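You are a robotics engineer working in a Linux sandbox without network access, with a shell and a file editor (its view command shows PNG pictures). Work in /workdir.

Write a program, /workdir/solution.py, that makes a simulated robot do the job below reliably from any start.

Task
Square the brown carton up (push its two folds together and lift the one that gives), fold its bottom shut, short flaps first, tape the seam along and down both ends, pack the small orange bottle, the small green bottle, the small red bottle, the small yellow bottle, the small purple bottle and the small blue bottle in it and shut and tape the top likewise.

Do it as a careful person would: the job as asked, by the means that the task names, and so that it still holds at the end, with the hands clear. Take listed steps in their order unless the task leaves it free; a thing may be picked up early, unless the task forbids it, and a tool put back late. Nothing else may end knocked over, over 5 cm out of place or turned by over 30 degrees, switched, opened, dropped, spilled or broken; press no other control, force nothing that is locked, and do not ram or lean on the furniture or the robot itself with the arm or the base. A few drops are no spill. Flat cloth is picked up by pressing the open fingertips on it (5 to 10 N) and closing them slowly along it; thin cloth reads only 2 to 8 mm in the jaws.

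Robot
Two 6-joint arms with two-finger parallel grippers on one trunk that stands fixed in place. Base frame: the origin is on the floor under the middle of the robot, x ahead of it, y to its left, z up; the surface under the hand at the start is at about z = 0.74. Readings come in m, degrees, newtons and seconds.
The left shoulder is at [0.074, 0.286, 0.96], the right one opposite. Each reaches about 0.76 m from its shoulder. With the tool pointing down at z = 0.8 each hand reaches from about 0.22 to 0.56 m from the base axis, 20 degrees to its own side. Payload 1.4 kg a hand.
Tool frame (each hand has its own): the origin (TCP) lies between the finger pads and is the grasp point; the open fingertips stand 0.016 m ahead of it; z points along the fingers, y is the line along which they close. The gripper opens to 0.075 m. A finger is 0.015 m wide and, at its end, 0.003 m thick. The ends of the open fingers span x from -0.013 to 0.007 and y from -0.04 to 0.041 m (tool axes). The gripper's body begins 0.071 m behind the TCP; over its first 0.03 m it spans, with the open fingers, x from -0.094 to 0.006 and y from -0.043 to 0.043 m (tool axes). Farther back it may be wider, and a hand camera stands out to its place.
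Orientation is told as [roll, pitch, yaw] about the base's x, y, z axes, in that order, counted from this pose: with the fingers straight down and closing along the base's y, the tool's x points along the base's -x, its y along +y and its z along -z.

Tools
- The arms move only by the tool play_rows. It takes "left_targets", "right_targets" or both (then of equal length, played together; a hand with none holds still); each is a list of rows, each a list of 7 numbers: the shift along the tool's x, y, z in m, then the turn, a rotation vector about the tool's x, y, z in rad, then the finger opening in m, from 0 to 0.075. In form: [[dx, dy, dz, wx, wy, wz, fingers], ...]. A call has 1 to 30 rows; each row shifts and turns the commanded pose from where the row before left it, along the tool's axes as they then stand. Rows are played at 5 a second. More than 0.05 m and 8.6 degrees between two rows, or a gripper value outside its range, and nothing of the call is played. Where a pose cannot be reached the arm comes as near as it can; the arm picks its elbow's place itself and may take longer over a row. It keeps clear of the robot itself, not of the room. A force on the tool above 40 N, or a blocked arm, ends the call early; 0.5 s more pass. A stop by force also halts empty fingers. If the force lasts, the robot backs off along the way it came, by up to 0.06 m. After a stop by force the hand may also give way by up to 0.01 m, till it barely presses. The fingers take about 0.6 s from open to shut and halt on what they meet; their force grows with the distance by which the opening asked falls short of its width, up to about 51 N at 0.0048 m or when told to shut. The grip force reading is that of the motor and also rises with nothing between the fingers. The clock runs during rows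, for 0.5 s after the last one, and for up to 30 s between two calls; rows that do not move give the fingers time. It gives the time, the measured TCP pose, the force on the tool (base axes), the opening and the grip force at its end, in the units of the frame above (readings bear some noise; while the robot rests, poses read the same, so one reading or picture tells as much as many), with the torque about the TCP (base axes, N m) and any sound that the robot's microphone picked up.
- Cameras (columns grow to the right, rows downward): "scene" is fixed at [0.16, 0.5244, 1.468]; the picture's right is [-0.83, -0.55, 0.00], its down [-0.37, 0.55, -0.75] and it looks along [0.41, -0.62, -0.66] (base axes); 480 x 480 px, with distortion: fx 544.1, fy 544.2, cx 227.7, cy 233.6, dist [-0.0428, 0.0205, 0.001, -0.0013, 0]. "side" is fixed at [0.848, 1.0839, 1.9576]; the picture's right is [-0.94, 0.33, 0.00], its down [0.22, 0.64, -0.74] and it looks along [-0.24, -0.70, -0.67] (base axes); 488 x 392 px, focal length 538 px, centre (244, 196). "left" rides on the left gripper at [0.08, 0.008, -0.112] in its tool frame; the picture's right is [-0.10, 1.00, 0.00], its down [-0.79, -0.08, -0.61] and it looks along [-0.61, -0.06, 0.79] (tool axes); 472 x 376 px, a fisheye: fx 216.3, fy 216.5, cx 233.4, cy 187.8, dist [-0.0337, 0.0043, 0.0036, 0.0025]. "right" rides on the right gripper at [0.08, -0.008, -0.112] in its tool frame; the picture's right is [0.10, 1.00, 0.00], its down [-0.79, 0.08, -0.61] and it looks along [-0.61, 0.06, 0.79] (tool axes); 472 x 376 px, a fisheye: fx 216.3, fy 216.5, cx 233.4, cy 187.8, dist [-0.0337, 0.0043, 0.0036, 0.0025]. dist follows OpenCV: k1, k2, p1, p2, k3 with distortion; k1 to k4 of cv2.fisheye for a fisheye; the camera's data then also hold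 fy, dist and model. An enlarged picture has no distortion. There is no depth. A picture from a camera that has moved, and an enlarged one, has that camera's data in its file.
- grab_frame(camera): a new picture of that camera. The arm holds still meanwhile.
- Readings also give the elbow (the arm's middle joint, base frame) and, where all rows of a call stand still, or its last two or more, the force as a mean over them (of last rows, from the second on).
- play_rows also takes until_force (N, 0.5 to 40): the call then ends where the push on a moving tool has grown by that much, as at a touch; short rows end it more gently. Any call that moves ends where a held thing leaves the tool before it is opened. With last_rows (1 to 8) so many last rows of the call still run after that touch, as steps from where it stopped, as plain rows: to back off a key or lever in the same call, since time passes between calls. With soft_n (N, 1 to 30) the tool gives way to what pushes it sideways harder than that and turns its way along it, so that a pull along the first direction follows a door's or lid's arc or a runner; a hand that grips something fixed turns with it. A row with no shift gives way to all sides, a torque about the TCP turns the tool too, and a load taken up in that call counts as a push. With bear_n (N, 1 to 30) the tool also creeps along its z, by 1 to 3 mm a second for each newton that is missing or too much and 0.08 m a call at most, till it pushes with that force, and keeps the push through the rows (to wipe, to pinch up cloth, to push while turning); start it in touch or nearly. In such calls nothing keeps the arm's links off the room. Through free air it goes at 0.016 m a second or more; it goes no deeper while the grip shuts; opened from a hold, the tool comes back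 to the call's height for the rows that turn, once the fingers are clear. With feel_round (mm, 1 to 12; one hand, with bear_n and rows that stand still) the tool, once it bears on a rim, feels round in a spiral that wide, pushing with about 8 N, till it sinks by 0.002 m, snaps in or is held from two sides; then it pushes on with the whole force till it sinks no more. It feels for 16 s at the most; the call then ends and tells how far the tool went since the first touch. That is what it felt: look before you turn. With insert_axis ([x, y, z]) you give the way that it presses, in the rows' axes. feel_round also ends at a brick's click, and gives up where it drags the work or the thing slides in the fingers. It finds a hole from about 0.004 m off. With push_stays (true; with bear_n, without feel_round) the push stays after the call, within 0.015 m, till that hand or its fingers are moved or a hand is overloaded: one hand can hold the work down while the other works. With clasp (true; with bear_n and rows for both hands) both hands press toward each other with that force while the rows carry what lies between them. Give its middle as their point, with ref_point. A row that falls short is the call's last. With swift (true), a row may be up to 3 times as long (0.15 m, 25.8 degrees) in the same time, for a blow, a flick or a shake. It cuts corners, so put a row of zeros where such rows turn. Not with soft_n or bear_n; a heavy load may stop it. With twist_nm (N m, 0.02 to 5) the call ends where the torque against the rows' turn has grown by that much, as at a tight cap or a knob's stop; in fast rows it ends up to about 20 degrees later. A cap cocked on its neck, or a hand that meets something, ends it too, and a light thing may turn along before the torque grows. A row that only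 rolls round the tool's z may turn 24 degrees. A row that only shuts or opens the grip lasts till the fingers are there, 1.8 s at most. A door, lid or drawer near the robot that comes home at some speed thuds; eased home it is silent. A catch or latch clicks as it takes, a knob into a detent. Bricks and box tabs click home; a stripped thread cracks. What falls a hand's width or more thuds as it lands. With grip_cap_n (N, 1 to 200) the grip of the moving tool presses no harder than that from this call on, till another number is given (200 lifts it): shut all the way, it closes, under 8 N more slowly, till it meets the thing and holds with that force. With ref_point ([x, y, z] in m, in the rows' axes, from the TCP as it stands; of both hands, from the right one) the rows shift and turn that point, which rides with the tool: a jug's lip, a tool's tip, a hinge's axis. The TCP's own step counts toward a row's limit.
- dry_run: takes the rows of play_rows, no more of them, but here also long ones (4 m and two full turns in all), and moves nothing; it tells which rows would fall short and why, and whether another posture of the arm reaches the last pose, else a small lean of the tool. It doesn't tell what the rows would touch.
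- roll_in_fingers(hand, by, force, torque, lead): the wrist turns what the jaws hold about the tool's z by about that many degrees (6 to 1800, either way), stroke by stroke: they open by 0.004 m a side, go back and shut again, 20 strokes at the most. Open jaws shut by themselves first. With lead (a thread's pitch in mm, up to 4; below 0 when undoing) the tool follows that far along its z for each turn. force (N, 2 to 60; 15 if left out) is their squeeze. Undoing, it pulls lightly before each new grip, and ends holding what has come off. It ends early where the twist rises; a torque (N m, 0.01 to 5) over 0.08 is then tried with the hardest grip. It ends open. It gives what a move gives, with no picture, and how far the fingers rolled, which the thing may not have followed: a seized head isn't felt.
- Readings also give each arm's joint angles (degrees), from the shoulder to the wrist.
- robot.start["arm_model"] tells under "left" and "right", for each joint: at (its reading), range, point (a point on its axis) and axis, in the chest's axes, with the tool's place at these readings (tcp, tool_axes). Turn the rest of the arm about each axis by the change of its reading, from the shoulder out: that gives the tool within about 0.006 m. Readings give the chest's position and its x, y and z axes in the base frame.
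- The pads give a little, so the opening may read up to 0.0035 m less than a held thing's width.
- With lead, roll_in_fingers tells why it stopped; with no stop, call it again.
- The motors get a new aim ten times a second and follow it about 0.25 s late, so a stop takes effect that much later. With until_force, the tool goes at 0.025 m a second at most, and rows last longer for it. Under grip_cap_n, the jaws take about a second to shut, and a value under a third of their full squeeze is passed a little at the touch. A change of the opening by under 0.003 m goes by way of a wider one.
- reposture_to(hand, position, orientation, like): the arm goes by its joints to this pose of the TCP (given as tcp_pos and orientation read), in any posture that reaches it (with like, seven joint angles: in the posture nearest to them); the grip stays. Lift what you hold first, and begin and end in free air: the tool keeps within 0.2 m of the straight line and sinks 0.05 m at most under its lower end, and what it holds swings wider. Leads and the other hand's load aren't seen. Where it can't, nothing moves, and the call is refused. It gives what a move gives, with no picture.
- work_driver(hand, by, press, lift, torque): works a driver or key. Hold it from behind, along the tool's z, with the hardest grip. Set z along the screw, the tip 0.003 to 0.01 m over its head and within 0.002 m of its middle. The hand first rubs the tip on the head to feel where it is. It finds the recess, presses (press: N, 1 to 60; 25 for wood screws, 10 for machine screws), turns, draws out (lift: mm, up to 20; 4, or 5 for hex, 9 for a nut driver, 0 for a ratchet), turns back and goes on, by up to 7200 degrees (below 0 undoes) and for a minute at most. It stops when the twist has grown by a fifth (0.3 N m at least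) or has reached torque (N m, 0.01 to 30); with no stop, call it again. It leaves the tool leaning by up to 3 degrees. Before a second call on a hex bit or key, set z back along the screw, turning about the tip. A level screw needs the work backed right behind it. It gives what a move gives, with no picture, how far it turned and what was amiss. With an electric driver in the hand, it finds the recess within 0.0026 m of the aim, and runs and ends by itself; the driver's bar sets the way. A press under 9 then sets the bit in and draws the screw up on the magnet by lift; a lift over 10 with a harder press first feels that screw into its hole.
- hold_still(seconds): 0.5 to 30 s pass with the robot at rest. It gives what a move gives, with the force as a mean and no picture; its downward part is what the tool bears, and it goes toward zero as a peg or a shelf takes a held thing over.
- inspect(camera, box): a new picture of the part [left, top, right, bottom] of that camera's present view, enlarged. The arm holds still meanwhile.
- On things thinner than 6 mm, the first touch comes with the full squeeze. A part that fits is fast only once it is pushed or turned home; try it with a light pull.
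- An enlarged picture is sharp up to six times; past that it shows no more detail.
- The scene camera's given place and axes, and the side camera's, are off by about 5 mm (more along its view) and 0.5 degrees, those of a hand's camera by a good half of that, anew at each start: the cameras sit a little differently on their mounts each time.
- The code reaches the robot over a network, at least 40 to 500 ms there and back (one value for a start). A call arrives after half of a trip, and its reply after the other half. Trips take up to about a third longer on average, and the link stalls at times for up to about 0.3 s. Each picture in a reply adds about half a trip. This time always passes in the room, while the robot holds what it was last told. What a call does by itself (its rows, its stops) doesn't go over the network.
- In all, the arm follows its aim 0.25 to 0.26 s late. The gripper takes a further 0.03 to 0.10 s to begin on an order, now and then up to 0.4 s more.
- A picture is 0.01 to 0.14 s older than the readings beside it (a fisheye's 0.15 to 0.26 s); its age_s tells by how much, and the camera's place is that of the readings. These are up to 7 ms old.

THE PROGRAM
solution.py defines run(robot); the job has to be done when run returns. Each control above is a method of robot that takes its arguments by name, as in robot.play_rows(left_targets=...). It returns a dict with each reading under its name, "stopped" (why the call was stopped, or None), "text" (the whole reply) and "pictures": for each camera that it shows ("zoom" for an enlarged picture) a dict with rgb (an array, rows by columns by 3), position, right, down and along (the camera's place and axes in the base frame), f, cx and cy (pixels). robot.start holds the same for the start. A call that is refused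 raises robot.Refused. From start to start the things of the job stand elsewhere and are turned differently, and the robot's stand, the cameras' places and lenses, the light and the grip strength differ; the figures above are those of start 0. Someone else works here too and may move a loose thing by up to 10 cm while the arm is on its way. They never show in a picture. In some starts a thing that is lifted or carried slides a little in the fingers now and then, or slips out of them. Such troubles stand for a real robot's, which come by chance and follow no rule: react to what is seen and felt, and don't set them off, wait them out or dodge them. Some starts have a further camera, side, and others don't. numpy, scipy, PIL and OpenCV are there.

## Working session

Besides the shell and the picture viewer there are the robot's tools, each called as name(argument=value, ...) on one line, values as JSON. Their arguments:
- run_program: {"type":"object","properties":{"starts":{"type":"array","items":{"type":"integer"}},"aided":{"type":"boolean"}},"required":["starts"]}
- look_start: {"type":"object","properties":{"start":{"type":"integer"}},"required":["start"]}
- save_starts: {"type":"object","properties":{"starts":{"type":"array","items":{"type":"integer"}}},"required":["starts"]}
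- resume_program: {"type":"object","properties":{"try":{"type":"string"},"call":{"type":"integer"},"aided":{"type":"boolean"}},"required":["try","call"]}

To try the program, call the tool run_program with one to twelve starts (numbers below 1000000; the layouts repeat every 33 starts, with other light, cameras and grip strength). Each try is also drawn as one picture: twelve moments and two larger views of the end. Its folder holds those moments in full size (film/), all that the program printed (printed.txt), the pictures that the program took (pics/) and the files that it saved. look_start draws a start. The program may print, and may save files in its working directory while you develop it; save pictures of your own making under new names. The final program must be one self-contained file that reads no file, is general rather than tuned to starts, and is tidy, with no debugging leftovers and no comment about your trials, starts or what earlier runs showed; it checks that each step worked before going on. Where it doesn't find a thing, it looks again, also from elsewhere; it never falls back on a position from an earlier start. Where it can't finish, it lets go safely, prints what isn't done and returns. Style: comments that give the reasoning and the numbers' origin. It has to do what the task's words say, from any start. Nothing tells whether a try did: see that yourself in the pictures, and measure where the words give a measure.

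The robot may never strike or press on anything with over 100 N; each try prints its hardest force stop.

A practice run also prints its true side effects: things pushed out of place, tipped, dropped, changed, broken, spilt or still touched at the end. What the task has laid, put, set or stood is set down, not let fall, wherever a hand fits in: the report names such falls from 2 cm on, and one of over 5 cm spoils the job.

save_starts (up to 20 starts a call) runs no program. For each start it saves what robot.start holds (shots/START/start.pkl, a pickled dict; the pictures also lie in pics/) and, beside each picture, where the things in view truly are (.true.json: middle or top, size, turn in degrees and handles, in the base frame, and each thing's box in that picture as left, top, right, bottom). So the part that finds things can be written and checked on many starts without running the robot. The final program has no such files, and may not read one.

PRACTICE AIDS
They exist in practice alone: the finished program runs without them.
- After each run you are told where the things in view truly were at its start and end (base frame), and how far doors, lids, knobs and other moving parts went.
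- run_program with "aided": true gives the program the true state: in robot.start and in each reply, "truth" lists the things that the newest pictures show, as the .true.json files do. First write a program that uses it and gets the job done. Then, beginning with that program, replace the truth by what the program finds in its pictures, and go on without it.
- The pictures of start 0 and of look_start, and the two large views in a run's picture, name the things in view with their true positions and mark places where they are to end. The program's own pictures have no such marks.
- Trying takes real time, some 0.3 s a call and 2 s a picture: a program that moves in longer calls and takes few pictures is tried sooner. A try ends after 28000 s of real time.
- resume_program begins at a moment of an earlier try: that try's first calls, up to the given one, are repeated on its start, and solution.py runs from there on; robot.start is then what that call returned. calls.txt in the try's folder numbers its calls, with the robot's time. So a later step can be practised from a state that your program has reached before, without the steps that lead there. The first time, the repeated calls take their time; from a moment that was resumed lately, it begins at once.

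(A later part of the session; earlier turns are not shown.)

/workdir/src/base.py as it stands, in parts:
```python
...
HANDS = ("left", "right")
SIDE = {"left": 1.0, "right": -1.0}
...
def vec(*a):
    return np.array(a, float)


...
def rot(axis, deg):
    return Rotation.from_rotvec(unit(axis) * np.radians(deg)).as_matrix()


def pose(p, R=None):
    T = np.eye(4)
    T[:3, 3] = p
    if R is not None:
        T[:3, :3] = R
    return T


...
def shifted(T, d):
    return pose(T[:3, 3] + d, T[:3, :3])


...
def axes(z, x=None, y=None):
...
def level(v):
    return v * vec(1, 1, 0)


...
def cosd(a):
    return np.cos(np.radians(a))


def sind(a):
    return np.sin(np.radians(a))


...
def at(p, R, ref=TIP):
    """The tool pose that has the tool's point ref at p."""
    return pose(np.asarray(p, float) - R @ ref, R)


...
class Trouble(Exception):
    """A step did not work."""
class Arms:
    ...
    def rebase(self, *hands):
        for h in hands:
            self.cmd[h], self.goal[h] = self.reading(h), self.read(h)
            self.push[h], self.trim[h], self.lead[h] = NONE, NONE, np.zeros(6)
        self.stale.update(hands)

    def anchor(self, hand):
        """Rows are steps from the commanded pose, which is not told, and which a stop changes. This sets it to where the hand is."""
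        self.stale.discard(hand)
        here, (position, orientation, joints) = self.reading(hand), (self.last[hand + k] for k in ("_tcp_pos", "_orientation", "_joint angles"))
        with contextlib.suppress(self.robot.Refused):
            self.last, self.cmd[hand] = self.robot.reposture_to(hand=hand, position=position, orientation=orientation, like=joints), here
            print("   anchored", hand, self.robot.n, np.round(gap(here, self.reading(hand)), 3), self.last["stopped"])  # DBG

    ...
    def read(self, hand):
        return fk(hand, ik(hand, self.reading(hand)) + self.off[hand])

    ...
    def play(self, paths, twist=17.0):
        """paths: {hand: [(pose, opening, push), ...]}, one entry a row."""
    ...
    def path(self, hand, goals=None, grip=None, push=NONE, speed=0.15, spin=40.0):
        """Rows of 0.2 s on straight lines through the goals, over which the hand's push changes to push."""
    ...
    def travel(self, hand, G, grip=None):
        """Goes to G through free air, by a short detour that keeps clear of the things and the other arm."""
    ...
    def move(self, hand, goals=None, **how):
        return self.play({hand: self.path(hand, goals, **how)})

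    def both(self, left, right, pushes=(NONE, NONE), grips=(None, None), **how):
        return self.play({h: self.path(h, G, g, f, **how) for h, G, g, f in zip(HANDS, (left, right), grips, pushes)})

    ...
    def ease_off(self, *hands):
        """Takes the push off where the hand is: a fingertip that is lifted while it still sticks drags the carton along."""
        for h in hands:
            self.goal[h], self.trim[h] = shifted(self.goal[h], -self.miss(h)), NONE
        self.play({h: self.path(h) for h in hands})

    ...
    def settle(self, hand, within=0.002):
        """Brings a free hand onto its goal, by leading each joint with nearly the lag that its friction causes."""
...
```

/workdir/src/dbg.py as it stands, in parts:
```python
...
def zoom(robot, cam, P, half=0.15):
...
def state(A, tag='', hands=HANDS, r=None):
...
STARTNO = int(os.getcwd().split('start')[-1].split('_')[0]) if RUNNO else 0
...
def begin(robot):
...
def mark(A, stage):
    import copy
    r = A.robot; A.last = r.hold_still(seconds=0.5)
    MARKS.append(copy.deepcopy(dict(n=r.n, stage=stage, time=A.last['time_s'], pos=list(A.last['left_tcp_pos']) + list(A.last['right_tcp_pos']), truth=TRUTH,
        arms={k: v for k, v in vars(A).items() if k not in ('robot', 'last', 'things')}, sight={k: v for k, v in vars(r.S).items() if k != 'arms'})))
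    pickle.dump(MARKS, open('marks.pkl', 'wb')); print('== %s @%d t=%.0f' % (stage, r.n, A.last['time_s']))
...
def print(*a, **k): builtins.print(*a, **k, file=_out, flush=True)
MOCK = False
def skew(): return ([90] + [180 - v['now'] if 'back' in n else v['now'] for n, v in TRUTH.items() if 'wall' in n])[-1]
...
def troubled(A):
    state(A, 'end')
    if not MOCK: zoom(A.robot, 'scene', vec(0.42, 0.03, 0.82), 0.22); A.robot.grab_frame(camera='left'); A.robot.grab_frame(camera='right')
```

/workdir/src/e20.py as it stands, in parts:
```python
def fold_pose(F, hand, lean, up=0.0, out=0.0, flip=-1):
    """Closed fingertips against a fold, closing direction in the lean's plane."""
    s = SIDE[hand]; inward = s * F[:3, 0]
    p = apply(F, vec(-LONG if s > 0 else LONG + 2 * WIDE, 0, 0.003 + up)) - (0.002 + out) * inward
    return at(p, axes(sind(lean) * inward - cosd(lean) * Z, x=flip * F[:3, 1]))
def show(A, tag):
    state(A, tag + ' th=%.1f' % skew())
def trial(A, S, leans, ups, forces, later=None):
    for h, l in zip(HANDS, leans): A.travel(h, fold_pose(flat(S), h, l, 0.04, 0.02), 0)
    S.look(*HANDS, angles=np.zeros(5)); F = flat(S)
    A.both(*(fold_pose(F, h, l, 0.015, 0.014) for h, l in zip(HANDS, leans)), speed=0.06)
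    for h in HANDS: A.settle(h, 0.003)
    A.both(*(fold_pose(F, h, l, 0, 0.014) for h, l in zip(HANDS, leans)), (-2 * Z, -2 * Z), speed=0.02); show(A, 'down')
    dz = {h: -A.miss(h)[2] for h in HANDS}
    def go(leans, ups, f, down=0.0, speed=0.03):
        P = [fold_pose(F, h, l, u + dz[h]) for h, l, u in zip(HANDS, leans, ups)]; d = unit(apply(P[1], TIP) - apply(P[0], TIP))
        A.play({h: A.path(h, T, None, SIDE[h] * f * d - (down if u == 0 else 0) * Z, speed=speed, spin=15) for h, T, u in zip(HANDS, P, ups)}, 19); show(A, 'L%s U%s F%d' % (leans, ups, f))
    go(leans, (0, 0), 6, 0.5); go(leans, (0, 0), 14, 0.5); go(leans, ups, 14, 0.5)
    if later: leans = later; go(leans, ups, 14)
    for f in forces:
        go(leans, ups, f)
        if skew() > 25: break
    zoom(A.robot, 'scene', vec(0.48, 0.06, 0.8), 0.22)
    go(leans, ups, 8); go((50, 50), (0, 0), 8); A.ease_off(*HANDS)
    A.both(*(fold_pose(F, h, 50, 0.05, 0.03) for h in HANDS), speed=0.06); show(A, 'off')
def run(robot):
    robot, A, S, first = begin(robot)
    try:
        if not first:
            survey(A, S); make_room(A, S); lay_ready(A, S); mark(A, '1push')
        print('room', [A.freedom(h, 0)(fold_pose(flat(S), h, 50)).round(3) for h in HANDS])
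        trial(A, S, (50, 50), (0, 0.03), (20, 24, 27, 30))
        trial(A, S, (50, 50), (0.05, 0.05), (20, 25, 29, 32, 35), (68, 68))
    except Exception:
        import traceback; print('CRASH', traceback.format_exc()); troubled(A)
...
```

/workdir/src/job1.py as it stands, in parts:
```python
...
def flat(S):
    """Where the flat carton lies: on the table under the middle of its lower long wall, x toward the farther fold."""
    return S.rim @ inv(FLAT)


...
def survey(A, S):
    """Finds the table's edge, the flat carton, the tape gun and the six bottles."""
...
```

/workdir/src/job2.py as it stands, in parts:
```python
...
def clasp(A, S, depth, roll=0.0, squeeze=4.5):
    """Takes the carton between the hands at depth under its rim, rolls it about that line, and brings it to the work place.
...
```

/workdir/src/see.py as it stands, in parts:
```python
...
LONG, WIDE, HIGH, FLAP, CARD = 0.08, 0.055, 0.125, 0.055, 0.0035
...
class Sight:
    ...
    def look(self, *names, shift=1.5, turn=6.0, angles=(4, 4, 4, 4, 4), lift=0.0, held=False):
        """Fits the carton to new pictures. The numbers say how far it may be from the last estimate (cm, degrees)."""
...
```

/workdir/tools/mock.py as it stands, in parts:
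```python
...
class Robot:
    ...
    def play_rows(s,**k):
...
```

```bash
cd /workdir; for s in 27 5 23; do echo "---- $s"; sed -n '/^== 1push/,$p' runs/069_start$s/out.txt | grep -v "look#\|File \|^    \(trial\|go\|A\.\|raise\|return\|\^\)\|stops so far" | cut -c1-190; done; tail -4 runs/069_start20/out.txt | cut -c1-200; ls runs/069_start5/pics | tail -8
```

```text
---- 27
== 1push @113 t=229
room [array([-0.001, -0.001,  0.181,  0.152]), array([-0.001, -0.001,  0.19 ,  0.153])]
down th=2.0 #120 | l e(2 2 -5; 1 -0 -0) F(-1.6 0.2 1.2) w0.0 | r e(-1 -2 -4; -0 -0 0) F(-2.7 -0.3 2.1) w0.0 | C [0.475, 0.072, 0.742] y-89 t0 W2
L(50, 50) U(0, 0) F6 th=2.0 #121 | l e(-3 -8 1; -1 1 -0) F(0.2 6.0 2.8) w0.0 | r e(-1 -1 1; 0 0 0) F(0.4 -8.4 3.9) w0.0 | C [0.474, 0.067, 0.742] y-89 t0 W2
L(50, 50) U(0, 0) F14 th=2.0 #122 | l e(-3 -10 2; -2 1 -0) F(0.3 13.1 0.9) w0.0 | r e(-2 2 1; 1 1 -0) F(2.4 -16.9 6.1) w0.0 | C [0.474, 0.067, 0.742] y-89 t0 W2
L(50, 50) U(0, 0.03) F14 th=2.0 #123 | l e(-2 -10 2; -2 1 -0) F(-0.5 12.8 0.2) w0.0 | r e(-9 2 -11; 1 2 0) F(0.8 -11.8 -0.3) w0.0 | C [0.472, 0.067, 0.747] y-91 t4 W2
L(50, 50) U(0, 0.03) F20 th=2.0 #124 | l e(-2 -12 3; -2 1 -0) F(-1.5 17.1 -0.6) w0.0 | r e(-10 3 -8; 1 2 1) F(1.7 -17.8 0.8) w0.0 | C [0.472, 0.068, 0.747] y-90 t4 W2
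   twist 125 20
L(50, 50) U(0, 0.03) F24 th=2.0 #125 | l e(-2 -13 3; -2 1 -0) F(-0.9 21.3 0.2) w0.0 | r e(-10 4 -8; 1 2 1) F(1.7 -21.8 0.5) w0.0 | C [0.472, 0.068, 0.747] y-91 t4 W2
   twist 126 22
L(50, 50) U(0, 0.03) F27 th=2.0 #126 | l e(-2 -13 4; -2 1 -0) F(-0.9 21.7 -0.2) w0.0 | r e(-12 5 -7; 1 3 1) F(1.9 -23.2 1.1) w0.0 | C [0.471, 0.068, 0.748] y-91 t4 W2
   twist 127 25
L(50, 50) U(0, 0.03) F30 th=2.0 #127 | l e(-2 -11 3; -2 1 -0) F(-1.0 22.7 -0.2) w0.0 | r e(-13 8 -7; 1 3 1) F(2.8 -25.4 1.3) w0.0 | C [0.471, 0.07, 0.748] y-91 t4 W2
   twist 129 22
L(50, 50) U(0, 0.03) F8 th=2.0 #129 | l e(-2 -6 2; -2 1 -0) F(-0.3 9.2 1.7) w0.0 | r e(-11 3 -8; 0 3 1) F(1.6 -7.1 -0.3) w0.0 | C [0.471, 0.07, 0.748] y-91 t4 W2
L(50, 50) U(0, 0) F8 th=2.0 #130 | l e(-2 -6 2; -2 1 -0) F(0.7 8.4 2.2) w0.0 | r e(-4 3 1; 0 1 1) F(-3.3 -7.9 2.3) w0.0 | C [0.473, 0.07, 0.742] y-90 t0 W2
off th=2.0 #132 | l e(-3 -3 -1; -1 1 -0) F(0.9 0.6 -0.2) w0.0 | r e(-3 0 -7; 0 1 0) F(0.1 0.1 -1.2) w0.0 | C [0.472, 0.071, 0.742] y-89 t0 W2
down th=2.0 #138 | l e(2 2 -5; 1 -0 -0) F(-2.4 0.2 0.0) w0.0 | r e(-1 -2 -4; -1 0 0) F(-3.2 -0.7 2.9) w0.0 | C [0.472, 0.071, 0.742] y-89 t0 W2
!! 139 stopped in row 5 (left hand): the force on the tool passed its limit at 40 N (the readings are from after the stop); the [] [0.2194 0.0586]
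CRASH Traceback (most recent call last):
    ~~~~~^^^^^^^^^^^^^^^^^^^^^^^^^^^^^^^^^^^^^^^^^^^^^^^^^^^^^^^^^^^^^^
    ~~^^^^^^^^^^^^^^^^^^^^^^^
    ~~~~~~^^^^^^^^^^^^^^^^^^^^^^^^^^^^^^^^^^^^^^^^^^^^^^^^^^^^^^^^^^^^^^^^^^^^^^^^^^^^^^^^^^^^^^^^^^^^^^^^^^^^^^^^^^^^^^^^^^^^^^^^^^^^^^^^^^^^
<run_path>.Trouble: the force on the tool passed its limit at 40 N (the readings are from after the stop)

end #139 | l e(-0 -0 -0; 0 0 0) F(-0.6 -0.1 0.4) w0.0 | r e(-0 -0 -0; 0 0 0) F(0.6 0.6 0.1) w0.0 | C [0.472, 0.074, 0.742] y-90 t0 W2
---- 5
== 1push @118 t=188
room [array([-0.002, -0.001,  0.194,  0.152]), array([-0.001, -0.001,  0.186,  0.153])]
down th=2.0 #128 | l e(1 1 -1; 0 -1 -0) F(-4.2 0.4 2.8) w0.0 | r e(-2 -1 -3; 0 -0 0) F(-2.2 0.4 0.4) w0.0 | C [0.489, 0.097, 0.742] y-88 t0 W2
L(50, 50) U(0, 0) F6 th=2.0 #129 | l e(1 -3 2; -1 -0 -0) F(1.6 9.0 3.1) w0.0 | r e(-6 3 -2; 1 1 0) F(1.3 -6.7 1.7) w0.0 | C [0.488, 0.094, 0.742] y-88 t0 W2
L(50, 50) U(0, 0) F14 th=2.0 #130 | l e(0 -5 3; -1 -0 -1) F(0.4 13.8 1.1) w0.0 | r e(-7 5 -1; 1 1 0) F(0.8 -14.2 2.5) w0.0 | C [0.488, 0.094, 0.742] y-88 t0 W2
L(50, 50) U(0, 0.03) F14 th=2.0 #131 | l e(0 -7 3; -2 -0 -1) F(1.2 13.0 -0.1) w0.0 | r e(-13 4 -8; 1 3 1) F(1.4 -10.9 0.2) w0.0 | C [0.487, 0.092, 0.749] y-89 t5 W2
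L(50, 50) U(0, 0.03) F20 th=2.0 #132 | l e(1 -8 4; -2 -1 -1) F(0.6 17.8 -0.5) w0.0 | r e(-14 7 -5; 1 3 1) F(3.1 -17.2 0.2) w0.0 | C [0.486, 0.092, 0.749] y-89 t5 W2
   twist 133 19
L(50, 50) U(0, 0.03) F24 th=2.0 #133 | l e(1 -9 4; -2 -1 -1) F(0.5 22.5 -0.9) w0.0 | r e(-14 8 -4; 1 3 1) F(2.1 -21.4 0.6) w0.0 | C [0.486, 0.092, 0.749] y-89 t6 W2
   twist 134 22
L(50, 50) U(0, 0.03) F27 th=2.0 #134 | l e(1 -9 4; -2 -1 -1) F(0.7 23.6 -1.9) w0.0 | r e(-14 9 -4; 1 3 1) F(1.5 -23.6 0.8) w0.0 | C [0.486, 0.092, 0.75] y-89 t6 W2
   twist 135 24
L(50, 50) U(0, 0.03) F30 th=2.0 #135 | l e(0 -9 4; -2 -0 -1) F(-0.8 23.5 -2.1) w0.0 | r e(-15 9 -3; 1 3 1) F(2.7 -23.3 2.2) w0.0 | C [0.486, 0.092, 0.75] y-89 t6 W2
   twist 137 22
L(50, 50) U(0, 0.03) F8 th=2.0 #137 | l e(1 -6 3; -1 -1 -1) F(2.2 7.7 -0.3) w0.0 | r e(-14 2 -5; 1 3 1) F(0.2 -6.6 0.3) w0.0 | C [0.486, 0.092, 0.75] y-89 t6 W2
L(50, 50) U(0, 0) F8 th=2.0 #138 | l e(1 -6 2; -1 -1 -1) F(0.3 8.6 0.2) w0.0 | r e(-4 2 4; 1 0 0) F(-3.4 -8.9 0.6) w0.0 | C [0.49, 0.092, 0.744] y-87 t2 W2
off th=2.0 #140 | l e(-0 -2 -3; -1 0 -1) F(0.8 0.1 -1.3) w0.0 | r e(-6 -0 -6; 0 2 0) F(-1.5 -0.2 -1.2) w0.0 | C [0.488, 0.092, 0.742] y-87 t0 W2
down th=2.0 #148 | l e(3 2 -1; 0 -1 -0) F(-4.1 -1.0 2.9) w0.0 | r e(0 -2 -6; -0 -0 -0) F(-1.6 -2.0 3.0) w0.0 | C [0.488, 0.092, 0.742] y-87 t0 W2
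L(50, 50) U(0, 0) F6 th=2.0 #149 | l e(-2 -2 1; -1 0 -0) F(1.7 7.6 1.3) w0.0 | r e(0 1 1; 0 1 -0) F(1.9 -8.7 4.4) w0.0 | C [0.488, 0.09, 0.742] y-87 t0 W2
L(50, 50) U(0, 0) F14 th=2.0 #150 | l e(-2 -4 2; -1 0 -0) F(0.5 14.4 0.5) w0.0 | r e(-1 4 2; 0 1 -0) F(-0.2 -14.9 4.4) w0.0 | C [0.488, 0.09, 0.742] y-87 t0 W2
L(50, 50) U(0.05, 0.05) F14 th=2.0 #151 | l e(-5 -4 -3; -1 2 -0) F(-0.5 13.2 -1.2) w0.0 | r e(-5 3 -12; 0 2 0) F(-0.2 -12.9 -0.7) w0.0 | C [0.484, 0.089, 0.784] y-87 t3 W2
L(68, 68) U(0.05, 0.05) F14 th=2.0 #152 | l e(-9 -38 20; -5 1 -3) F(-2.0 -0.4 0.7) w0.0 | r e(-15 40 14; 5 1 4) F(-2.7 1.0 1.1) w0.0 | C [0.476, 0.108, 0.763] y-87 t16 W2
L(68, 68) U(0.05, 0.05) F20 th=2.0 #153 | l e(-14 -50 25; -8 2 -4) F(-3.3 -1.2 1.3) w0.0 | r e(-21 52 21; 7 1 6) F(-0.6 -0.2 0.9) w0.0 | C [0.473, 0.116, 0.765] y-88 t17 W2
L(68, 68) U(0.05, 0.05) F25 th=2.0 #155 | l e(-19 -62 31; -9 3 -5) F(-0.3 -0.1 1.0) w0.0 | r e(-29 65 28; 9 2 8) F(-2.7 0.4 0.3) w0.0 | C [0.469, 0.129, 0.767] y-88 t18 W2
L(68, 68) U(0.05, 0.05) F29 th=2.0 #157 | l e(-24 -73 37; -11 4 -6) F(-2.4 -0.1 1.5) w0.0 | r e(-35 76 33; 10 3 9) F(-1.0 -0.2 0.6) w0.0 | C [0.465, 0.139, 0.768] y-89 t19 W2
   twist 158 17
L(68, 68) U(0.05, 0.05) F32 th=2.0 #159 | l e(-27 -80 39; -12 4 -7) F(-0.4 -0.1 0.2) w0.0 | r e(-39 83 39; 11 3 10) F(-2.4 0.2 0.3) w0.0 | C [0.463, 0.145, 0.769] y-90 t20 W2
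   twist 160 19
L(68, 68) U(0.05, 0.05) F35 th=2.0 #161 | l e(-31 -87 43; -13 5 -8) F(-2.6 -1.1 0.8) w0.0 | r e(-43 90 42; 13 4 11) F(-2.2 0.1 0.4) w0.0 | C [0.461, 0.152, 0.77] y-91 t21 W2
   twist 163 17
L(68, 68) U(0.05, 0.05) F8 th=2.0 #164 | l e(-6 -24 17; -5 2 -1) F(0.5 0.1 -0.2) w0.0 | r e(-7 25 12; 5 1 3) F(-0.9 -0.2 0.4) w0.0 | C [0.477, 0.103, 0.761] y-85 t14 W2
L(50, 50) U(0, 0) F8 th=2.0 #165 | l e(-9 -29 11; -6 2 -1) F(2.6 1.1 -0.4) w0.0 | r e(-14 29 2; 5 3 2) F(-0.4 -1.0 1.1) w0.0 | C [0.474, 0.114, 0.744] y-86 t1 W2
off th=2.0 #167 | l e(-3 -2 -3; -0 1 -0) F(-1.9 0.2 0.0) w0.0 | r e(-6 1 -9; 1 2 0) F(-1.8 0.6 -0.4) w0.0 | C [0.473, 0.116, 0.742] y-87 t0 W2
---- 23
== 1push @98 t=177
room [array([-0.006, -0.001,  0.173,  0.153]), array([-0.001, -0.001,  0.191,  0.152])]
down th=2.0 #105 | l e(-0 2 -2; 0 0 0) F(-2.6 0.8 3.5) w0.0 | r e(1 -2 -3; -0 -1 0) F(-1.6 -0.9 2.6) w0.0 | C [0.476, 0.08, 0.742] y-85 t0 W2
!! 106 stopped in row 5 (right hand): the force on the tool passed its limit at 40 N (the readings are from after the stop); th [] [0.2183 0.0524]
CRASH Traceback (most recent call last):
    ~~~~~^^^^^^^^^^^^^^^^^^^^^^^^^^^^^^^^^^^^^^^^^^^^^
    ~~^^^^^^^^^^^^^^^^^^^^^^^
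    ~~~~~~^^^^^^^^^^^^^^^^^^^^^^^^^^^^^^^^^^^^^^^^^^^^^^^^^^^^^^^^^^^^^^^^^^^^^^^^^^^^^^^^^^^^^^^^^^^^^^^^^^^^^^^^^^^^^^^^^^^^^^^^^^^^^^^^^^^^
<run_path>.Trouble: the force on the tool passed its limit at 40 N (the readings are from after the stop)

end #106 | l e(-0 -0 -0; 0 0 0) F(-0.7 1.2 1.7) w0.0 | r e(-0 -0 -0; 0 0 0) F(0.7 0.0 -0.3) w0.0 | C [0.476, 0.083, 0.742] y-85 t0 W2
<run_path>.Trouble: the held thing left the tool

end #44 | l e(-0 -0 -0; 0 0 0) F(-0.4 -0.9 -1.0) w74.9 | r e(-0 -0 -0; 0 0 0) F(-0.2 2.0 0.5) w0.0 | C [0.483, 0.171, 0.742] y-53 t0
      > heard: thud
162_zoom.json
162_zoom.png
170_left.json
170_left.png
171_right.json
171_right.png
190_zoom.json
190_zoom.png
```

```bash
cd /workdir; python3 - <<'EOF'
s=open('src/e20.py').read()
s=s.replace("""    zoom(A.robot, 'scene', vec(0.48, 0.06, 0.8), 0.22)
    go(leans, ups, 8)""","""    for n in range(3):
        still = [[0.0] * 7] * 20
        A.last = A.robot.play_rows(left_targets=still, right_targets=still, bear_n=30, clasp=True); show(A, 'clasp')
        if A.last['stopped'] or skew() > 25: break
    zoom(A.robot, 'scene', vec(0.48, 0.06, 0.8), 0.22)
    A.rebase(*HANDS)
    for h in HANDS: A.anchor(h)
    A.both(*(fold_pose(F, h, 50, 0.06, 0.03) for h in HANDS), speed=0.04); show(A, 'off'); return
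    go(leans, ups, 8)""")
s=s.replace("trial(A, S, (50, 50), (0, 0.03), (20, 24, 27, 30))","trial(A, S, (52, 52), (0, 0.045), (20, 24))")
s=s.replace("trial(A, S, (50, 50), (0.05, 0.05), (20, 25, 29, 32, 35), (68, 68))","trial(A, S, (52, 52), (0.045, 0), (20, 24))\n        trial(A, S, (50, 50), (0.025, 0.03), (20, 24))")
open('src/e20.py','w').write(s)
EOF
tools/mk base.py see.py dbg.py job1.py job2.py e20.py; sed -n 116,120p runs/069_start5/calls.txt | cut -c1-100
```

```text
116 186.5 s grab_frame
117 186.7 s grab_frame
118 188.2 s hold_still
119 191.6 s play_rows
120 195.6 s play_rows
```

resume_program(try="069_start5", call=118, aided=true)

```text
start 5: the program ran to its end; ended at 311 s after 69 calls; force stops 0; side effects: none; picture: runs/070_start5/film.png
truly, at the start (base frame, m): brown carton middle [0.481, 0.116, 0.742], turned -89.0 degrees; small orange bottle middle [0.412, -0.312, 0.793], turned -34.0 degrees; brown carton inside top [0.425, 0.115, 0.798], turned -89.0 degrees; small green bottle middle [0.491, -0.244, 0.793], turned -158.0 degrees; small red bottle middle [0.644, -0.321, 0.793], turned 69.0 degrees; small yellow bottle middle [0.715, -0.163, 0.793], turned 74.0 degrees; small purple bottle middle [0.632, -0.158, 0.793], turned 142.0 degrees; small blue bottle middle [0.678, 0.016, 0.793], turned -94.0 degrees; brown carton front bottom flap middle [0.39, 0.114, 0.742], turned to 0.0 degrees (shut 90.0, open 0.0); brown carton back bottom flap middle [0.393, 0.004, 0.749], turned to 0.0 degrees (shut 90.0, open 0.0); brown carton left bottom flap middle [0.394, 0.139, 0.748], turned to 0.0 degrees (shut 90.0, open 0.0); brown carton left wall middle [0.481, 0.141, 0.748], turned to 2.0 degrees (shut 90.0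, open 0.0); brown carton back wall middle [0.483, 0.006, 0.749], turned to 178.0 degrees (shut 90.0, open 0.0); brown carton left top flap middle [0.568, 0.142, 0.748], turned to 0.0 degrees (shut 90.0, open 0.0); brown carton front top flap middle [0.572, 0.117, 0.742], turned to 0.0 degrees (shut 90.0, open 0.0); brown carton back top flap middle [0.574, 0.008, 0.749], turned to 0.0 degrees (shut 90.0, open 0.0)
truly, at the end (base frame, m): brown carton middle [0.492, -0.023, 0.742], turned -44.0 degrees; small orange bottle middle [0.412, -0.312, 0.793], turned -34.0 degrees; brown carton inside top [0.453, -0.064, 0.798], turned -44.0 degrees; small green bottle middle [0.484, -0.35, 0.793], turned -173.0 degrees; small red bottle middle [0.573, -0.366, 0.793], turned 63.0 degrees; small yellow bottle middle [0.511, -0.414, 0.793], turned 48.0 degrees; small purple bottle middle [0.409, -0.397, 0.793], turned 113.0 degrees; small blue bottle middle [0.47, -0.282, 0.793], turned -121.0 degrees; brown carton left bottom flap middle [0.413, -0.068, 0.755], turned to -0.3 degrees (shut 90.0, open 0.0); brown carton front bottom flap middle [0.429, -0.089, 0.742], turned to 1.1 degrees (shut 90.0, open 0.0); brown carton left top flap middle [0.533, 0.058, 0.755], turned to -0.3 degrees (shut 90.0, open 0.0); brown carton back bottom flap middle [0.508, -0.164, 0.763], turned to 0.0 degrees (shut 90.0, open 0.0); brown carton left wall middle [0.473, -0.005, 0.754], turned to 9.2 degrees (shut 90.0, open 0.0); brown carton front top flap middle [0.555, 0.042, 0.742], turned to 1.0 degrees (shut 90.0, open 0.0); brown carton right bottom flap middle [0.529, -0.179, 0.751], turned to 0.9 degrees (shut 90.0, open 0.0); blue tape gun middle [0.537, 0.359, 0.769], turned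 13.0 degrees
truly, parts that move: brown carton front bottom flap turns from 90 (shut) to 0 (open) degrees: 0 at the start, 0 to 1.1 on the way, 1.1 at the end; brown carton back bottom flap turns from 90 (shut) to 0 (open) degrees: 0 at the start, 0 to 0.2 on the way, 0 at the end; brown carton left bottom flap turns from 90 (shut) to 0 (open) degrees: 0 at the start, -0.3 to 0.1 on the way, -0.3 at the end; brown carton left wall turns from 90 (shut) to 0 (open) degrees: 2 at the start, 2 to 25.4 on the way, 9.2 at the end; brown carton back wall turns from 90 (shut) to 0 (open) degrees: 178 at the start, 154.6 to 178 on the way, 170.6 at the end; brown carton left top flap turns from 90 (shut) to 0 (open) degrees: 0 at the start, -0.3 to 0 on the way, -0.3 at the end; brown carton front top flap turns from 90 (shut) to 0 (open) degrees: 0 at the start, 0 to 1.3 on the way, 1 at the end; brown carton back top flap turns from 90 (shut) to 0 (open) degrees: 0 at the start, -0.1 to 0 on the way, -0.1 at the end
```

```bash
cd /workdir; cat runs/070_start5/out.txt | grep -v "look#\|File \|^    \(trial\|go\|A\.\|raise\|return\|\^\)\|stops so far" | cut -c1-260; ls runs/070_start5/pics | grep zoom.png
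```

```text
room [array([-0.002, -0.001,  0.194,  0.152]), array([-0.001, -0.001,  0.186,  0.153])]
down th=2.0 #129 | l e(5 1 -1; 1 -1 -0) F(-2.3 0.1 1.6) w0.0 | r e(2 -1 -3; -0 -1 0) F(0.2 1.1 0.4) w0.0 | C [0.489, 0.097, 0.742] y-88 t0 W2
L(52, 52) U(0, 0) F6 th=2.0 #130 | l e(1 -3 2; -1 -0 -0) F(0.7 8.2 1.2) w0.0 | r e(-5 3 -2; 1 1 0) F(1.8 -7.6 2.0) w0.0 | C [0.488, 0.094, 0.742] y-87 t0 W2
L(52, 52) U(0, 0) F14 th=2.0 #131 | l e(1 -5 3; -1 -0 -0) F(1.8 13.2 0.6) w0.0 | r e(-6 5 -1; 1 1 0) F(2.7 -14.2 2.0) w0.0 | C [0.488, 0.094, 0.742] y-87 t0 W2
L(52, 52) U(0, 0.045) F14 th=2.0 #132 | l e(1 -8 3; -1 -1 -1) F(0.9 11.5 -0.9) w0.0 | r e(-10 5 -8; 1 3 1) F(0.1 -11.6 0.5) w0.0 | C [0.487, 0.092, 0.753] y-88 t8 W2
L(52, 52) U(0, 0.045) F20 th=2.0 #133 | l e(1 -9 4; -1 -1 -1) F(1.4 17.7 -3.7) w0.0 | r e(-9 8 -2; 1 2 1) F(0.8 -17.8 1.8) w0.0 | C [0.487, 0.092, 0.755] y-88 t9 W2
   twist 134 19
L(52, 52) U(0, 0.045) F24 th=2.0 #134 | l e(1 -10 5; -1 -1 -1) F(2.0 22.3 -2.1) w0.0 | r e(-9 9 -1; 1 2 1) F(1.7 -20.5 1.7) w0.0 | C [0.487, 0.092, 0.755] y-88 t9 W2
clasp th=2.0 #135 | l e(-23 -157 68; -17 4 -4) F(1.4 11.8 -2.8) w0.0 | r e(-25 129 29; 11 2 7) F(-0.4 -10.4 0.6) w0.0 | C [0.469, -0.014, 0.881] y-83 t55 W2
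      > the right forearm leant on something, up to 12 N
clasp th=2.0 #136 | l e(-17 -81 65; -16 2 -5) F(-1.3 1.2 -1.2) w0.0 | r e(-21 206 30; 13 2 8) F(-3.0 -2.7 1.4) w0.0 | C [0.468, 0.057, 0.877] y-90 t50 W2
clasp th=2.0 #137 | l e(-19 -33 50; -16 3 -6) F(-2.6 0.7 -1.5) w0.0 | r e(-10 260 31; 15 -0 8) F(-2.7 -2.7 2.5) w0.0 | C [0.452, 0.096, 0.852] y-102 t50 W2
   anchored right 140 [0.014 3.038] None
off th=2.0 #143 | l e(4 -4 6; -3 0 1) F(1.8 0.1 -0.5) w0.0 | r e(-5 1 -2; 1 1 0) F(-1.9 -0.2 -1.2) w0.0 | C [0.392, 0.061, 0.742] y-108 t0 W2
   refind None 0.21 0.16
   refind left 0.21 0.89
down th=2.0 #151 | l e(4 -1 1; -0 -1 0) F(-1.1 1.3 2.8) w0.0 | r e(2 -1 -3; -1 0 -0) F(-0.4 -0.5 1.4) w0.0 | C [0.392, 0.061, 0.742] y-108 t0 W2
L(52, 52) U(0, 0) F6 th=2.0 #152 | l e(0 -3 1; -1 1 1) F(3.6 6.1 1.2) w0.0 | r e(6 0 4; 0 -1 0) F(-3.1 -7.5 3.8) w0.0 | C [0.39, 0.058, 0.742] y-107 t0 W2
L(52, 52) U(0, 0) F14 th=2.0 #153 | l e(-1 -4 2; -1 1 0) F(7.0 15.4 0.0) w0.0 | r e(6 2 5; 0 -1 0) F(-4.9 -15.7 3.1) w0.0 | C [0.39, 0.058, 0.742] y-107 t0 W2
L(52, 52) U(0.045, 0) F14 th=2.0 #154 | l e(-2 -3 -4; -1 1 0) F(2.4 11.4 -0.4) w0.0 | r e(8 4 5; 1 -2 0) F(-3.9 -11.9 0.2) w0.0 | C [0.39, 0.059, 0.769] y-107 t8 W2
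L(52, 52) U(0.045, 0) F20 th=2.4 #155 | l e(-3 -4 -1; -1 1 0) F(5.8 17.5 2.0) w0.0 | r e(8 4 5; 1 -2 0) F(-5.5 -17.5 -1.6) w0.0 | C [0.389, 0.059, 0.77] y-107 t9 W2
   twist 156 20
L(52, 52) U(0.045, 0) F24 th=16.8 #156 | l e(-4 -7 0; -1 1 -0) F(6.7 19.4 2.0) w0.0 | r e(9 5 6; 1 -2 1) F(-6.6 -18.0 -0.7) w0.0 | C [0.389, 0.058, 0.763] y-107 t15 W17
clasp th=21.7 #157 | l e(2 -12 17; -0 1 2) F(7.8 26.3 7.2) w0.0 | r e(7 11 3; 1 0 -1) F(-10.5 -29.0 2.1) w0.0 | C [0.394, 0.058, 0.771] y-109 t22 W22
clasp th=21.9 #158 | l e(2 -12 17; -0 1 2) F(7.1 27.3 8.5) w0.0 | r e(7 11 3; 1 0 -1) F(-12.0 -31.7 5.5) w0.0 | C [0.394, 0.058, 0.772] y-109 t22 W22
clasp th=22.0 #159 | l e(3 -12 17; -0 1 2) F(7.2 27.3 8.7) w0.0 | r e(7 11 3; 1 1 -1) F(-12.1 -31.7 5.6) w0.0 | C [0.395, 0.058, 0.772] y-109 t22 W22
   anchored left 161 [0.032 4.554] None
   anchored right 162 [0.004 0.841] None
off th=10.9 #164 | l e(-3 7 -9; 2 0 -1) F(-2.5 -0.3 0.9) w0.0 | r e(3 -1 1; -0 -1 0) F(0.2 1.2 -0.1) w0.0 | C [0.396, 0.073, 0.742] y-108 t0 W11
   refind None 0.71 0.66
down th=10.5 #173 | l e(2 1 -9; 1 -1 -0) F(-2.0 -0.2 0.9) w0.0 | r e(-1 -1 -4; -0 1 0) F(0.1 0.4 1.0) w0.0 | C [0.398, 0.077, 0.742] y-108 t0 W10
L(50, 50) U(0, 0) F6 th=11.2 #174 | l e(-8 -6 0; -1 2 -0) F(2.7 6.0 1.6) w0.0 | r e(5 2 3; 1 -1 0) F(-2.6 -5.9 1.7) w0.0 | C [0.399, 0.079, 0.742] y-107 t0 W11
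L(50, 50) U(0, 0) F14 th=17.0 #175 | l e(-17 -30 8; -4 4 -0) F(1.7 6.8 -4.1) w0.0 | r e(20 18 17; 3 -5 2) F(-2.0 -5.8 2.6) w0.0 | C [0.397, 0.055, 0.762] y-103 t10 W17
L(50, 50) U(0.025, 0.03) F14 th=18.2 #176 | l e(-30 -31 7; -4 9 -0) F(1.3 2.6 -2.7) w0.0 | r e(16 22 28; 6 -6 3) F(0.1 -1.5 -1.0) w0.0 | C [0.386, 0.053, 0.789] y-101 t13 W18
   twist 177 17
L(50, 50) U(0.025, 0.03) F20 th=18.2 #177 | l e(-33 -33 7; -4 10 -0) F(2.5 7.6 0.8) w0.0 | r e(17 28 38; 8 -7 4) F(-1.7 -7.2 0.9) w0.0 | C [0.385, 0.052, 0.792] y-100 t14 W18
   twist 178 21
L(50, 50) U(0.025, 0.03) F24 th=21.8 #178 | l e(-36 -37 7; -4 10 -1) F(3.1 8.4 -0.8) w0.0 | r e(18 33 49; 10 -9 5) F(-1.5 -8.3 1.6) w0.0 | C [0.383, 0.049, 0.793] y-99 t15 W22
clasp th=9.4 #179 | l e(-58 -132 47; -11 16 2) F(4.8 16.8 -6.3) w0.0 | r e(40 105 56; 11 -12 7) F(-4.7 -17.2 9.9) w0.0 | C [0.458, -0.01, 0.845] y-35 t54 W9
clasp th=9.3 #180 | l e(-66 -202 49; -10 16 6) F(3.1 4.0 -2.8) w0.0 | r e(35 62 54; 11 -11 6) F(-0.6 -3.5 1.0) w0.0 | C [0.486, -0.052, 0.835] y-20 t50 W9
clasp th=9.4 #181 | l e(-53 -128 49; -10 13 3) F(-0.6 3.5 -2.2) w0.0 | r e(52 136 58; 12 -13 7) F(-1.7 -4.6 3.1) w0.0 | C [0.492, -0.003, 0.846] y-43 t57 W9
off th=9.2 #184 | l e(-3 -8 1; -2 2 -0) F(-2.2 -0.2 0.8) w0.0 | r e(-2 5 -8; -1 0 -0) F(0.5 0.7 -2.1) w0.0 | C [0.492, -0.023, 0.742] y-44 t0 W9
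168_zoom.png
193_zoom.png
217_zoom.png
```

```bash
cd /workdir; sed -n 1908,2010p final_067.py; echo ...; sed -n 2088,2164p final_067.py; grep -n "^FLAT" -B1 final_067.py
```

```text
    ends = [taped(S, cams[hand], -SIDE[hand] * (LONG + CARD), np.linspace(-0.008, -0.052, 9)) for hand in HANDS]
    return min(np.mean(part) for part in (seam | seam_taped(S, *cams.values()), *ends)) > 0.8


def clasp(A, S, depth, roll=0.0, squeeze=4.5):
    """Takes the carton between the hands at depth under its rim, rolls it about that line, and brings it to the work place.

    The two fingertips of the open left hand turn it; the shut right hand is the bearing on the other side.
    """
    def middle():
        return pose(apply(S.rim, -depth * Z), axes(Z, y=-S.rim[:3, 1]))

    def hands(M, s, off=0.0):
        wall, lean = (WIDE + CARD + off) * Y, roll * (s - 0.5) / 5 - 24 - back * (1 - s)
        return (M @ at(wall + off * Z, rot(Y, roll * (s - 0.5)) @ rot(X, -54) @ axes(-Z, x=Y), TIP - 0.005 * X),
                M @ at(off * Z - wall, rot(Z, swing * (1 - s)) @ rot(Y, lean) @ rot(X, 48) @ axes(-Z, x=Y), TIP + 0.005 * X))

    for _ in range(3):
        guess = middle()
        # Where the carton stands far off or askew, the right wrist has to lean back and swing round.
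        for back, swing, _ in sorted(grid((0, 15, 30), range(-36, 37, 12), 0), key=np.linalg.norm):
            leeway = min(margin(hand, T) for off in (0, 0.03) for hand, T in zip(HANDS, hands(guess, 0, off)))
            if leeway > 8:
                break
        check(leeway > 0, "the carton stands out of reach")
        for hand, T, opening in zip(HANDS, hands(guess, 0, 0.03), (OPEN, 0)):
            A.travel(hand, T, opening)
        S.look(*CAMERAS, angles=(1, 2, 2, 2, 2))
        if gap(middle(), guess)[0] < 0.025:
            break
    start, end = middle(), work_place(S) @ pose(NONE, rot(Z, 180))
    A.both(*(shifted(T, -0.01 * Z) for T in hands(start, 0, 0.01)), speed=0.06)
    for hand in HANDS:
        A.settle(hand, 0.003)
    A.both(*hands(start, 0), np.outer((-1, 1), squeeze * start[:3, 1]), speed=0.02)
    grip, paths, S.maybe = inv(start) @ S.rim, {hand: [] for hand in HANDS}, [(S.rim, S.angles)]
    for s, lift in [(0, 0.004), (0, 0.008)] + [(s, 0.012) for s in np.linspace(0, 1, 21)] + [(1, 0.006), (1, 0), (1, -0.004)]:
        M = blend(start, shifted(end, start[2, 3] * Z), s)
        S.rim = M @ pose(NONE, rot(Y, roll * s)) @ grip
        S.seat()
        for hand, T in zip(HANDS, hands(shifted(middle(), lift * bool(roll) * Z), s)):
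            paths[hand].append((T, A.grip[hand], -SIDE[hand] * squeeze * M[:3, 1]))
    for part in (slice(0, 9), slice(9, 16), slice(16, 23), slice(23, None)):
        A.follow({hand: path[part] for hand, path in paths.items()}, *HANDS, normal=end[:3, 1])
    A.ease_off(*HANDS)
    A.both(*hands(middle(), 1, 0.03), speed=0.05)
    S.look(*CAMERAS, angles=(1, 2, 2, 2, 2))


def astray(S):
    """The stroke with the tape gun leaves the arms only 0.02 m and 6 degrees of latitude."""
    return S.rim[2, 2] > 0.5 and (gap(S.rim, shifted(work_place(S), S.rim[2, 3] * Z)) > vec(0.022, 6)).any()


def arrange(A, S):
    """Before each stage: the bottles have to be out of the way, and the carton where both hands reach round it."""
    rest(A, *HANDS)
    S.look("scene", "right", angles=(1, 3, 3, 3, 3))
    for name in ("scene", "right") if S.bottles else ():
        spot_bottles(S, S.view(name))
    make_room(A, S)
    for _ in range(2):
        if astray(S):
            # Till its bottom is taped, the carton folds up again under more than 4 N.
            clasp(A, S, 0.05, squeeze=4.5 if S.angles[5] > 45 else 2.5)


def shut(A, S):
    """Folds the upper end shut, short flaps first, and tapes it."""
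    ready_gun(A, S)
    arrange(A, S)
    right = right_fold(S)
    if S.angles[RIGHT] > 35 and seam_taped(S, S.view("scene")).mean() > 0.4:
        if is_taped(A, S):
            return
        # A strip that has come out too short holds the flaps down for the next one.
        rest(A, *HANDS)
        S.angles[1:5] = 90
        straddle(S).land(0, 0)
        A.move("right", push=-13 * Z)
    else:
        # Without tape no long flap stays below 55 degrees.
        S.angles[[RIGHT, LEFT]] = S.angles[[RIGHT, LEFT]].clip(max=55)
        if S.angles[RIGHT] < 35:
            fold_short(A, S)
            cover(A, S, right)
        else:
            right.come()
        fold_long(A, S, right)
    tape(A, S)
    check(is_taped(A, S), "the strip of tape is broken or too short")


def turn_over(A, S):
    """Stands the carton on its taped end, by two quarter turns: that is as far as the left wrist rolls."""
    if S.angles[5] < 45:
        S.rim, S.angles = S.rim @ pose(-HIGH * Z, rot(Y, 180)), np.r_[180 - S.angles[0], np.zeros(4), np.full(4, 90)]
    arrange(A, S)
    for _ in range(4):
        if S.rim[2, 2] < 0.5:
            clasp(A, S, 0.056 if S.rim[2, 2] < -0.5 else 0.045, -90)
    check(S.rim[2, 2] > 0.5, "the carton does not turn over")

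...
        if colour not in S.packed:
            stow(A, S, colour)


def worked(step, A, *more):
    try:
        step(A, *more)
    except Exception as trouble:
        print("Trouble: %s." % trouble)
        return False
    return True


def withdraw(A, hand):
    if 0.001 < A.width(hand) < 0.045:
        A.fingers(hand, 0.045)
    A.move(hand, shifted(backed(A.goal[hand], 0.03), 0.01 * Z), speed=0.06)


def let_go(A, S):
    """Frees the hands after a failed step. What they still carry goes back to where it was taken from."""
    worked(Arms.ease_off, A, *HANDS)
    empty = [hand for hand in HANDS if not len(A.held[hand]) or A.width(hand) < 0.015]
    for hand in empty:
        A.carry(hand)
        worked(withdraw, A, hand)
    for hand, put in zip(HANDS, (put_gun, stand_bottle)):
        if hand not in empty:
            worked(put, A, S, *S.taken[hand])
    for hand in HANDS:
        if not len(A.held[hand]):
            worked(rest, A, hand)


def take_stock(A, S):
    """Looks how things stand after a failed step."""
    check(not any(len(A.held[hand]) for hand in HANDS), "a hand is not free")
    if not S.bottles and not S.packed:
        return
    # Let go, a folded flap springs back by nearly half, unless tape or a long flap keeps it down.
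    held = S.angles
    sprung = np.r_[held[0], np.where(held[1:5] > 16, 0.62 * held[1:5] - 8, held[1:5]), held[5:]]
    guesses = [np.where(np.isin(np.arange(9), kept), held, sprung) for kept in ((), (NEAR, FAR), (NEAR, FAR, RIGHT), (NEAR, FAR, RIGHT, LEFT))]
    S.angles, S.maybe = guesses[int(held[RIGHT] > 55)], S.maybe + [(S.rim, angles) for angles in np.unique(guesses, axis=0)]
    doubt = (2, 0, 0, 18, 0) if lies_flat(S) else np.r_[8, 6 + sprung[1:5].clip(0, 40) / 4]
    worked(lambda A: S.look("scene", shift=3, turn=12, angles=doubt), A)
    for hand in HANDS:
        overlook(A, S, hand, 0.2 * SIDE[hand])
    S.look(*CAMERAS, shift=2, turn=8, angles=doubt)
    find_gun(A, S)
    find_bottles(A, S)


STEPS = [("find the things", survey), ("square the carton up", square_up), ("shut and tape the bottom", shut), ("turn the carton over", turn_over),
         ("pack the bottles", pack), ("shut and tape the top", shut), ("put the tape gun back", return_gun)]


def achieved(step, A, S):
    for S.failures in range(7):
        if (not S.failures or worked(take_stock, A, S)) and worked(step, A, S):
            return True
        let_go(A, S)
    return False


def run(robot):
    A = Arms(robot)
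    S = Sight(A)
    steps = list(STEPS)
    while steps and achieved(steps[0][1], A, S):
        del steps[0]
    # The tape gun goes back to its place even if the carton is not finished.
    if len(steps) > 1 and (S.gun_home is None or worked(find_gun, A, S) and worked(return_gun, A, S)):
        del steps[-1]
    if steps:
        let_go(A, S)
    print("Not done: %s." % "; ".join(name for name, _ in steps) if steps else "Done: the carton is packed, shut and taped.")
818-# The rim of the flat carton's bottom end, seen from the middle of the wall that it lies on. Its layers gape by 2 degrees.
819:FLAT = pose(vec(WIDE, -HIGH / 2, 0.0055), rot(X, 90))
```

View /workdir/runs/070_start5/pics/193_zoom.png

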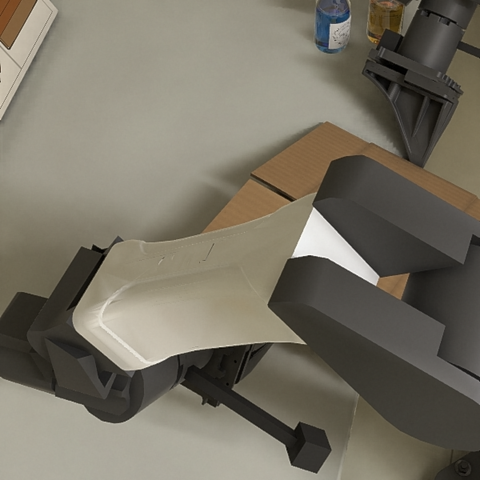

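```bash
cd /workdir; cat > src/e21.py <<'EOF'


def show(A, tag):
    state(A, tag + ' th=%.1f' % skew())
VARS = [(25, 0, 35, 0.008), (25, 0, 35, 0.004), (25, 0.004, 35, 0.008), (35, 0, 35, 0.008)]
def at_fold(F, hand, p, lean):
    return F @ at(p, rot(Y, -SIDE[hand] * lean) @ axes(-Z, x=-Y))
def push_folds(A, S):
    LL, WL, LR, WR = VARS[STARTNO // 33 % len(VARS)]
    def beside(up, out):
        return at_fold(flat(S), 'left', vec(-LONG - 0.003 - out, 0, up), LL), at_fold(flat(S), 'right', vec(LONG + 2 * WIDE + 0.006 + out, 0, up + 0.003), LR)
    def rows(angles, share=1.0):
        left, right = [], []
        for a in angles:
            slope, lean = np.interp(a, (0, 28, 60, 90, 110, 135), (0, 16.6, 41, 72, 78, 93)), np.interp(a, (0, 10, 26, 60, 90, 135), (LL, LL + 2, 40, 25, 5, -5))
            push = share * np.interp(a, (0, 10, 24, 28, 34, 50, 90, 110, 135), (9, 14, 26, 26, 17, 12, 11, 7, 5.5)) * (cosd(slope) * F[:3, 0] - sind(slope) * Z)
            left.append((at_fold(F, 'left', vec(LONG - 2 * LONG * cosd(a), 0, 0.002 + 2 * LONG * sind(a)), lean), WL, push))
            right.append((stop, WR, -0.85 * level(push) - (4 + 0.3 * np.linalg.norm(push)) * Z))
        return {'left': left, 'right': right}
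    for h, T, w in zip(HANDS, beside(0.04, 0.015), (WL, WR)): A.travel(h, T, w)
    S.look(*HANDS, angles=np.zeros(5)); F = flat(S) @ pose(0.007 * X)
    A.both(*beside(0.015, 0.008), speed=0.06)
    for h in HANDS: A.settle(h, 0.003)
    A.both(*beside(0.001, 0.008), (-1.5 * Z, -6 * Z), speed=0.012); show(A, 'down')
    stop = A.goal['right']; first = rows([0])
    A.play({h: A.path(h, first[h][0][0], push=first[h][0][2], speed=0.006) if h == 'left' else [(stop, WR, f) for f in np.linspace(-6 * Z, first[h][0][2], 15)] for h in HANDS}); show(A, 'touch')
    for a, b, n in ((0, 10, 8), (10, 18, 5), (18, 24, 5), (24, 28, 6), (28, 50, 10), (50, 70, 7), (70, 88, 7)):
        A.play(rows(np.linspace(a, b, n + 1)[1:]), 18.5); show(A, 'a%d' % b)
        if b >= 50 and skew() < b - 25 and not MOCK: raise Trouble('no')
    zoom(A.robot, 'scene', vec(0.48, 0.03, 0.8), 0.22)
    A.ease_off('right'); show(A, 'eased')
    A.move('right', [shifted(A.goal['right'], d) for d in (0.03 * F[:3, 0] + 0.09 * Z, 0.14 * F[:3, 0] + 0.17 * Z)]); show(A, 'right gone')
    for a, b, n in ((88, 112, 8), (112, 138, 9)):
        A.play({'left': rows(np.linspace(a, b, n + 1)[1:])['left']}); show(A, 'a%d' % b)
    A.last = A.robot.hold_still(seconds=20); show(A, 'held')
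    A.play({'left': [(T, w, s * (cosd(a) * F[:3, 0] - sind(a) * Z)) for (T, w, _), a, s in zip(rows(np.linspace(134, 88, 14))['left'], np.linspace(110, 90, 14), np.linspace(4, 2, 14))]}); show(A, 'back')
    A.ease_off('left'); A.move('left', shifted(A.goal['left'], 0.04 * Z - 0.04 * F[:3, 0]), speed=0.06); show(A, 'off')
    S.rim, S.angles[0] = F @ pose(vec(LONG + WIDE, -HIGH / 2, CARD), rot(Y, 90) @ rot(X, 90)) @ pose(-LONG * X), 90
def run(robot):
    robot, A, S, first = begin(robot)
    try:
        if not first:
            survey(A, S); mark(A, '1push')
        if first != '2clasp':
            push_folds(A, S); mark(A, '2clasp')
        clasp(A, S, 0.05, 90, 3.5); show(A, 'stood')
    except Exception:
        import traceback; print('CRASH', traceback.format_exc()[-300:]); troubled(A)
EOF
tools/mk base.py see.py dbg.py job1.py job2.py e21.py; cd tools; python3 mock.py 5 2>&1 | tail -40 | cut -c1-200
```

```text
   anchored left 3 [0. 0.] None
   anchored right 7 [0. 0.] None
   call 25 after 1push: arms, plate, things [286.  55. -17.]
   call 26 after down th=2.0: arms, plate, things [201.  55.  -9.]
   twist 28 17 1push a10 th=2.0
   twist 29 18 1push a18 th=2.0
   twist 30 18 1push a24 th=2.0
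   call 31 after a28 th=2.0: arms, plate, things [136.  52.  -5.]
   call 32 after a50 th=2.0: arms, plate, things [141.  54.  -7.]
   limit left [ 27.  68. -34.  95.  84.  29.] 1push a70 th=2.0
   call 34 after a70 th=2.0: arms, plate, things [112.  38.  -9.]
   limit left [  34.   71. -143.   95.   90.   36.] 1push right gone th=2.0
   twist 38 19 1push right gone th=2.0
   limit left [  40.   76. -246.   93.   94.   42.] 1push a112 th=2.0
   limit left [  39.   76. -236.   94.   94.   41.] 1push held th=2.0
   limit left [ 27.  68. -34.  95.  84.  29.] 1push back th=2.0
   limit left [ 23.  64. -35. 100.  84.  25.] 1push back th=2.0
   limit left [22. 49. 15. 63. 75. -3.] 2clasp 2clasp
   call 54 after 2clasp: arms, plate, things [139.  91. -10.]
(22 12) 1push(0 1) 2clas(22 20)
mock 5 ok 108 s 54 calls, cpu 5
```

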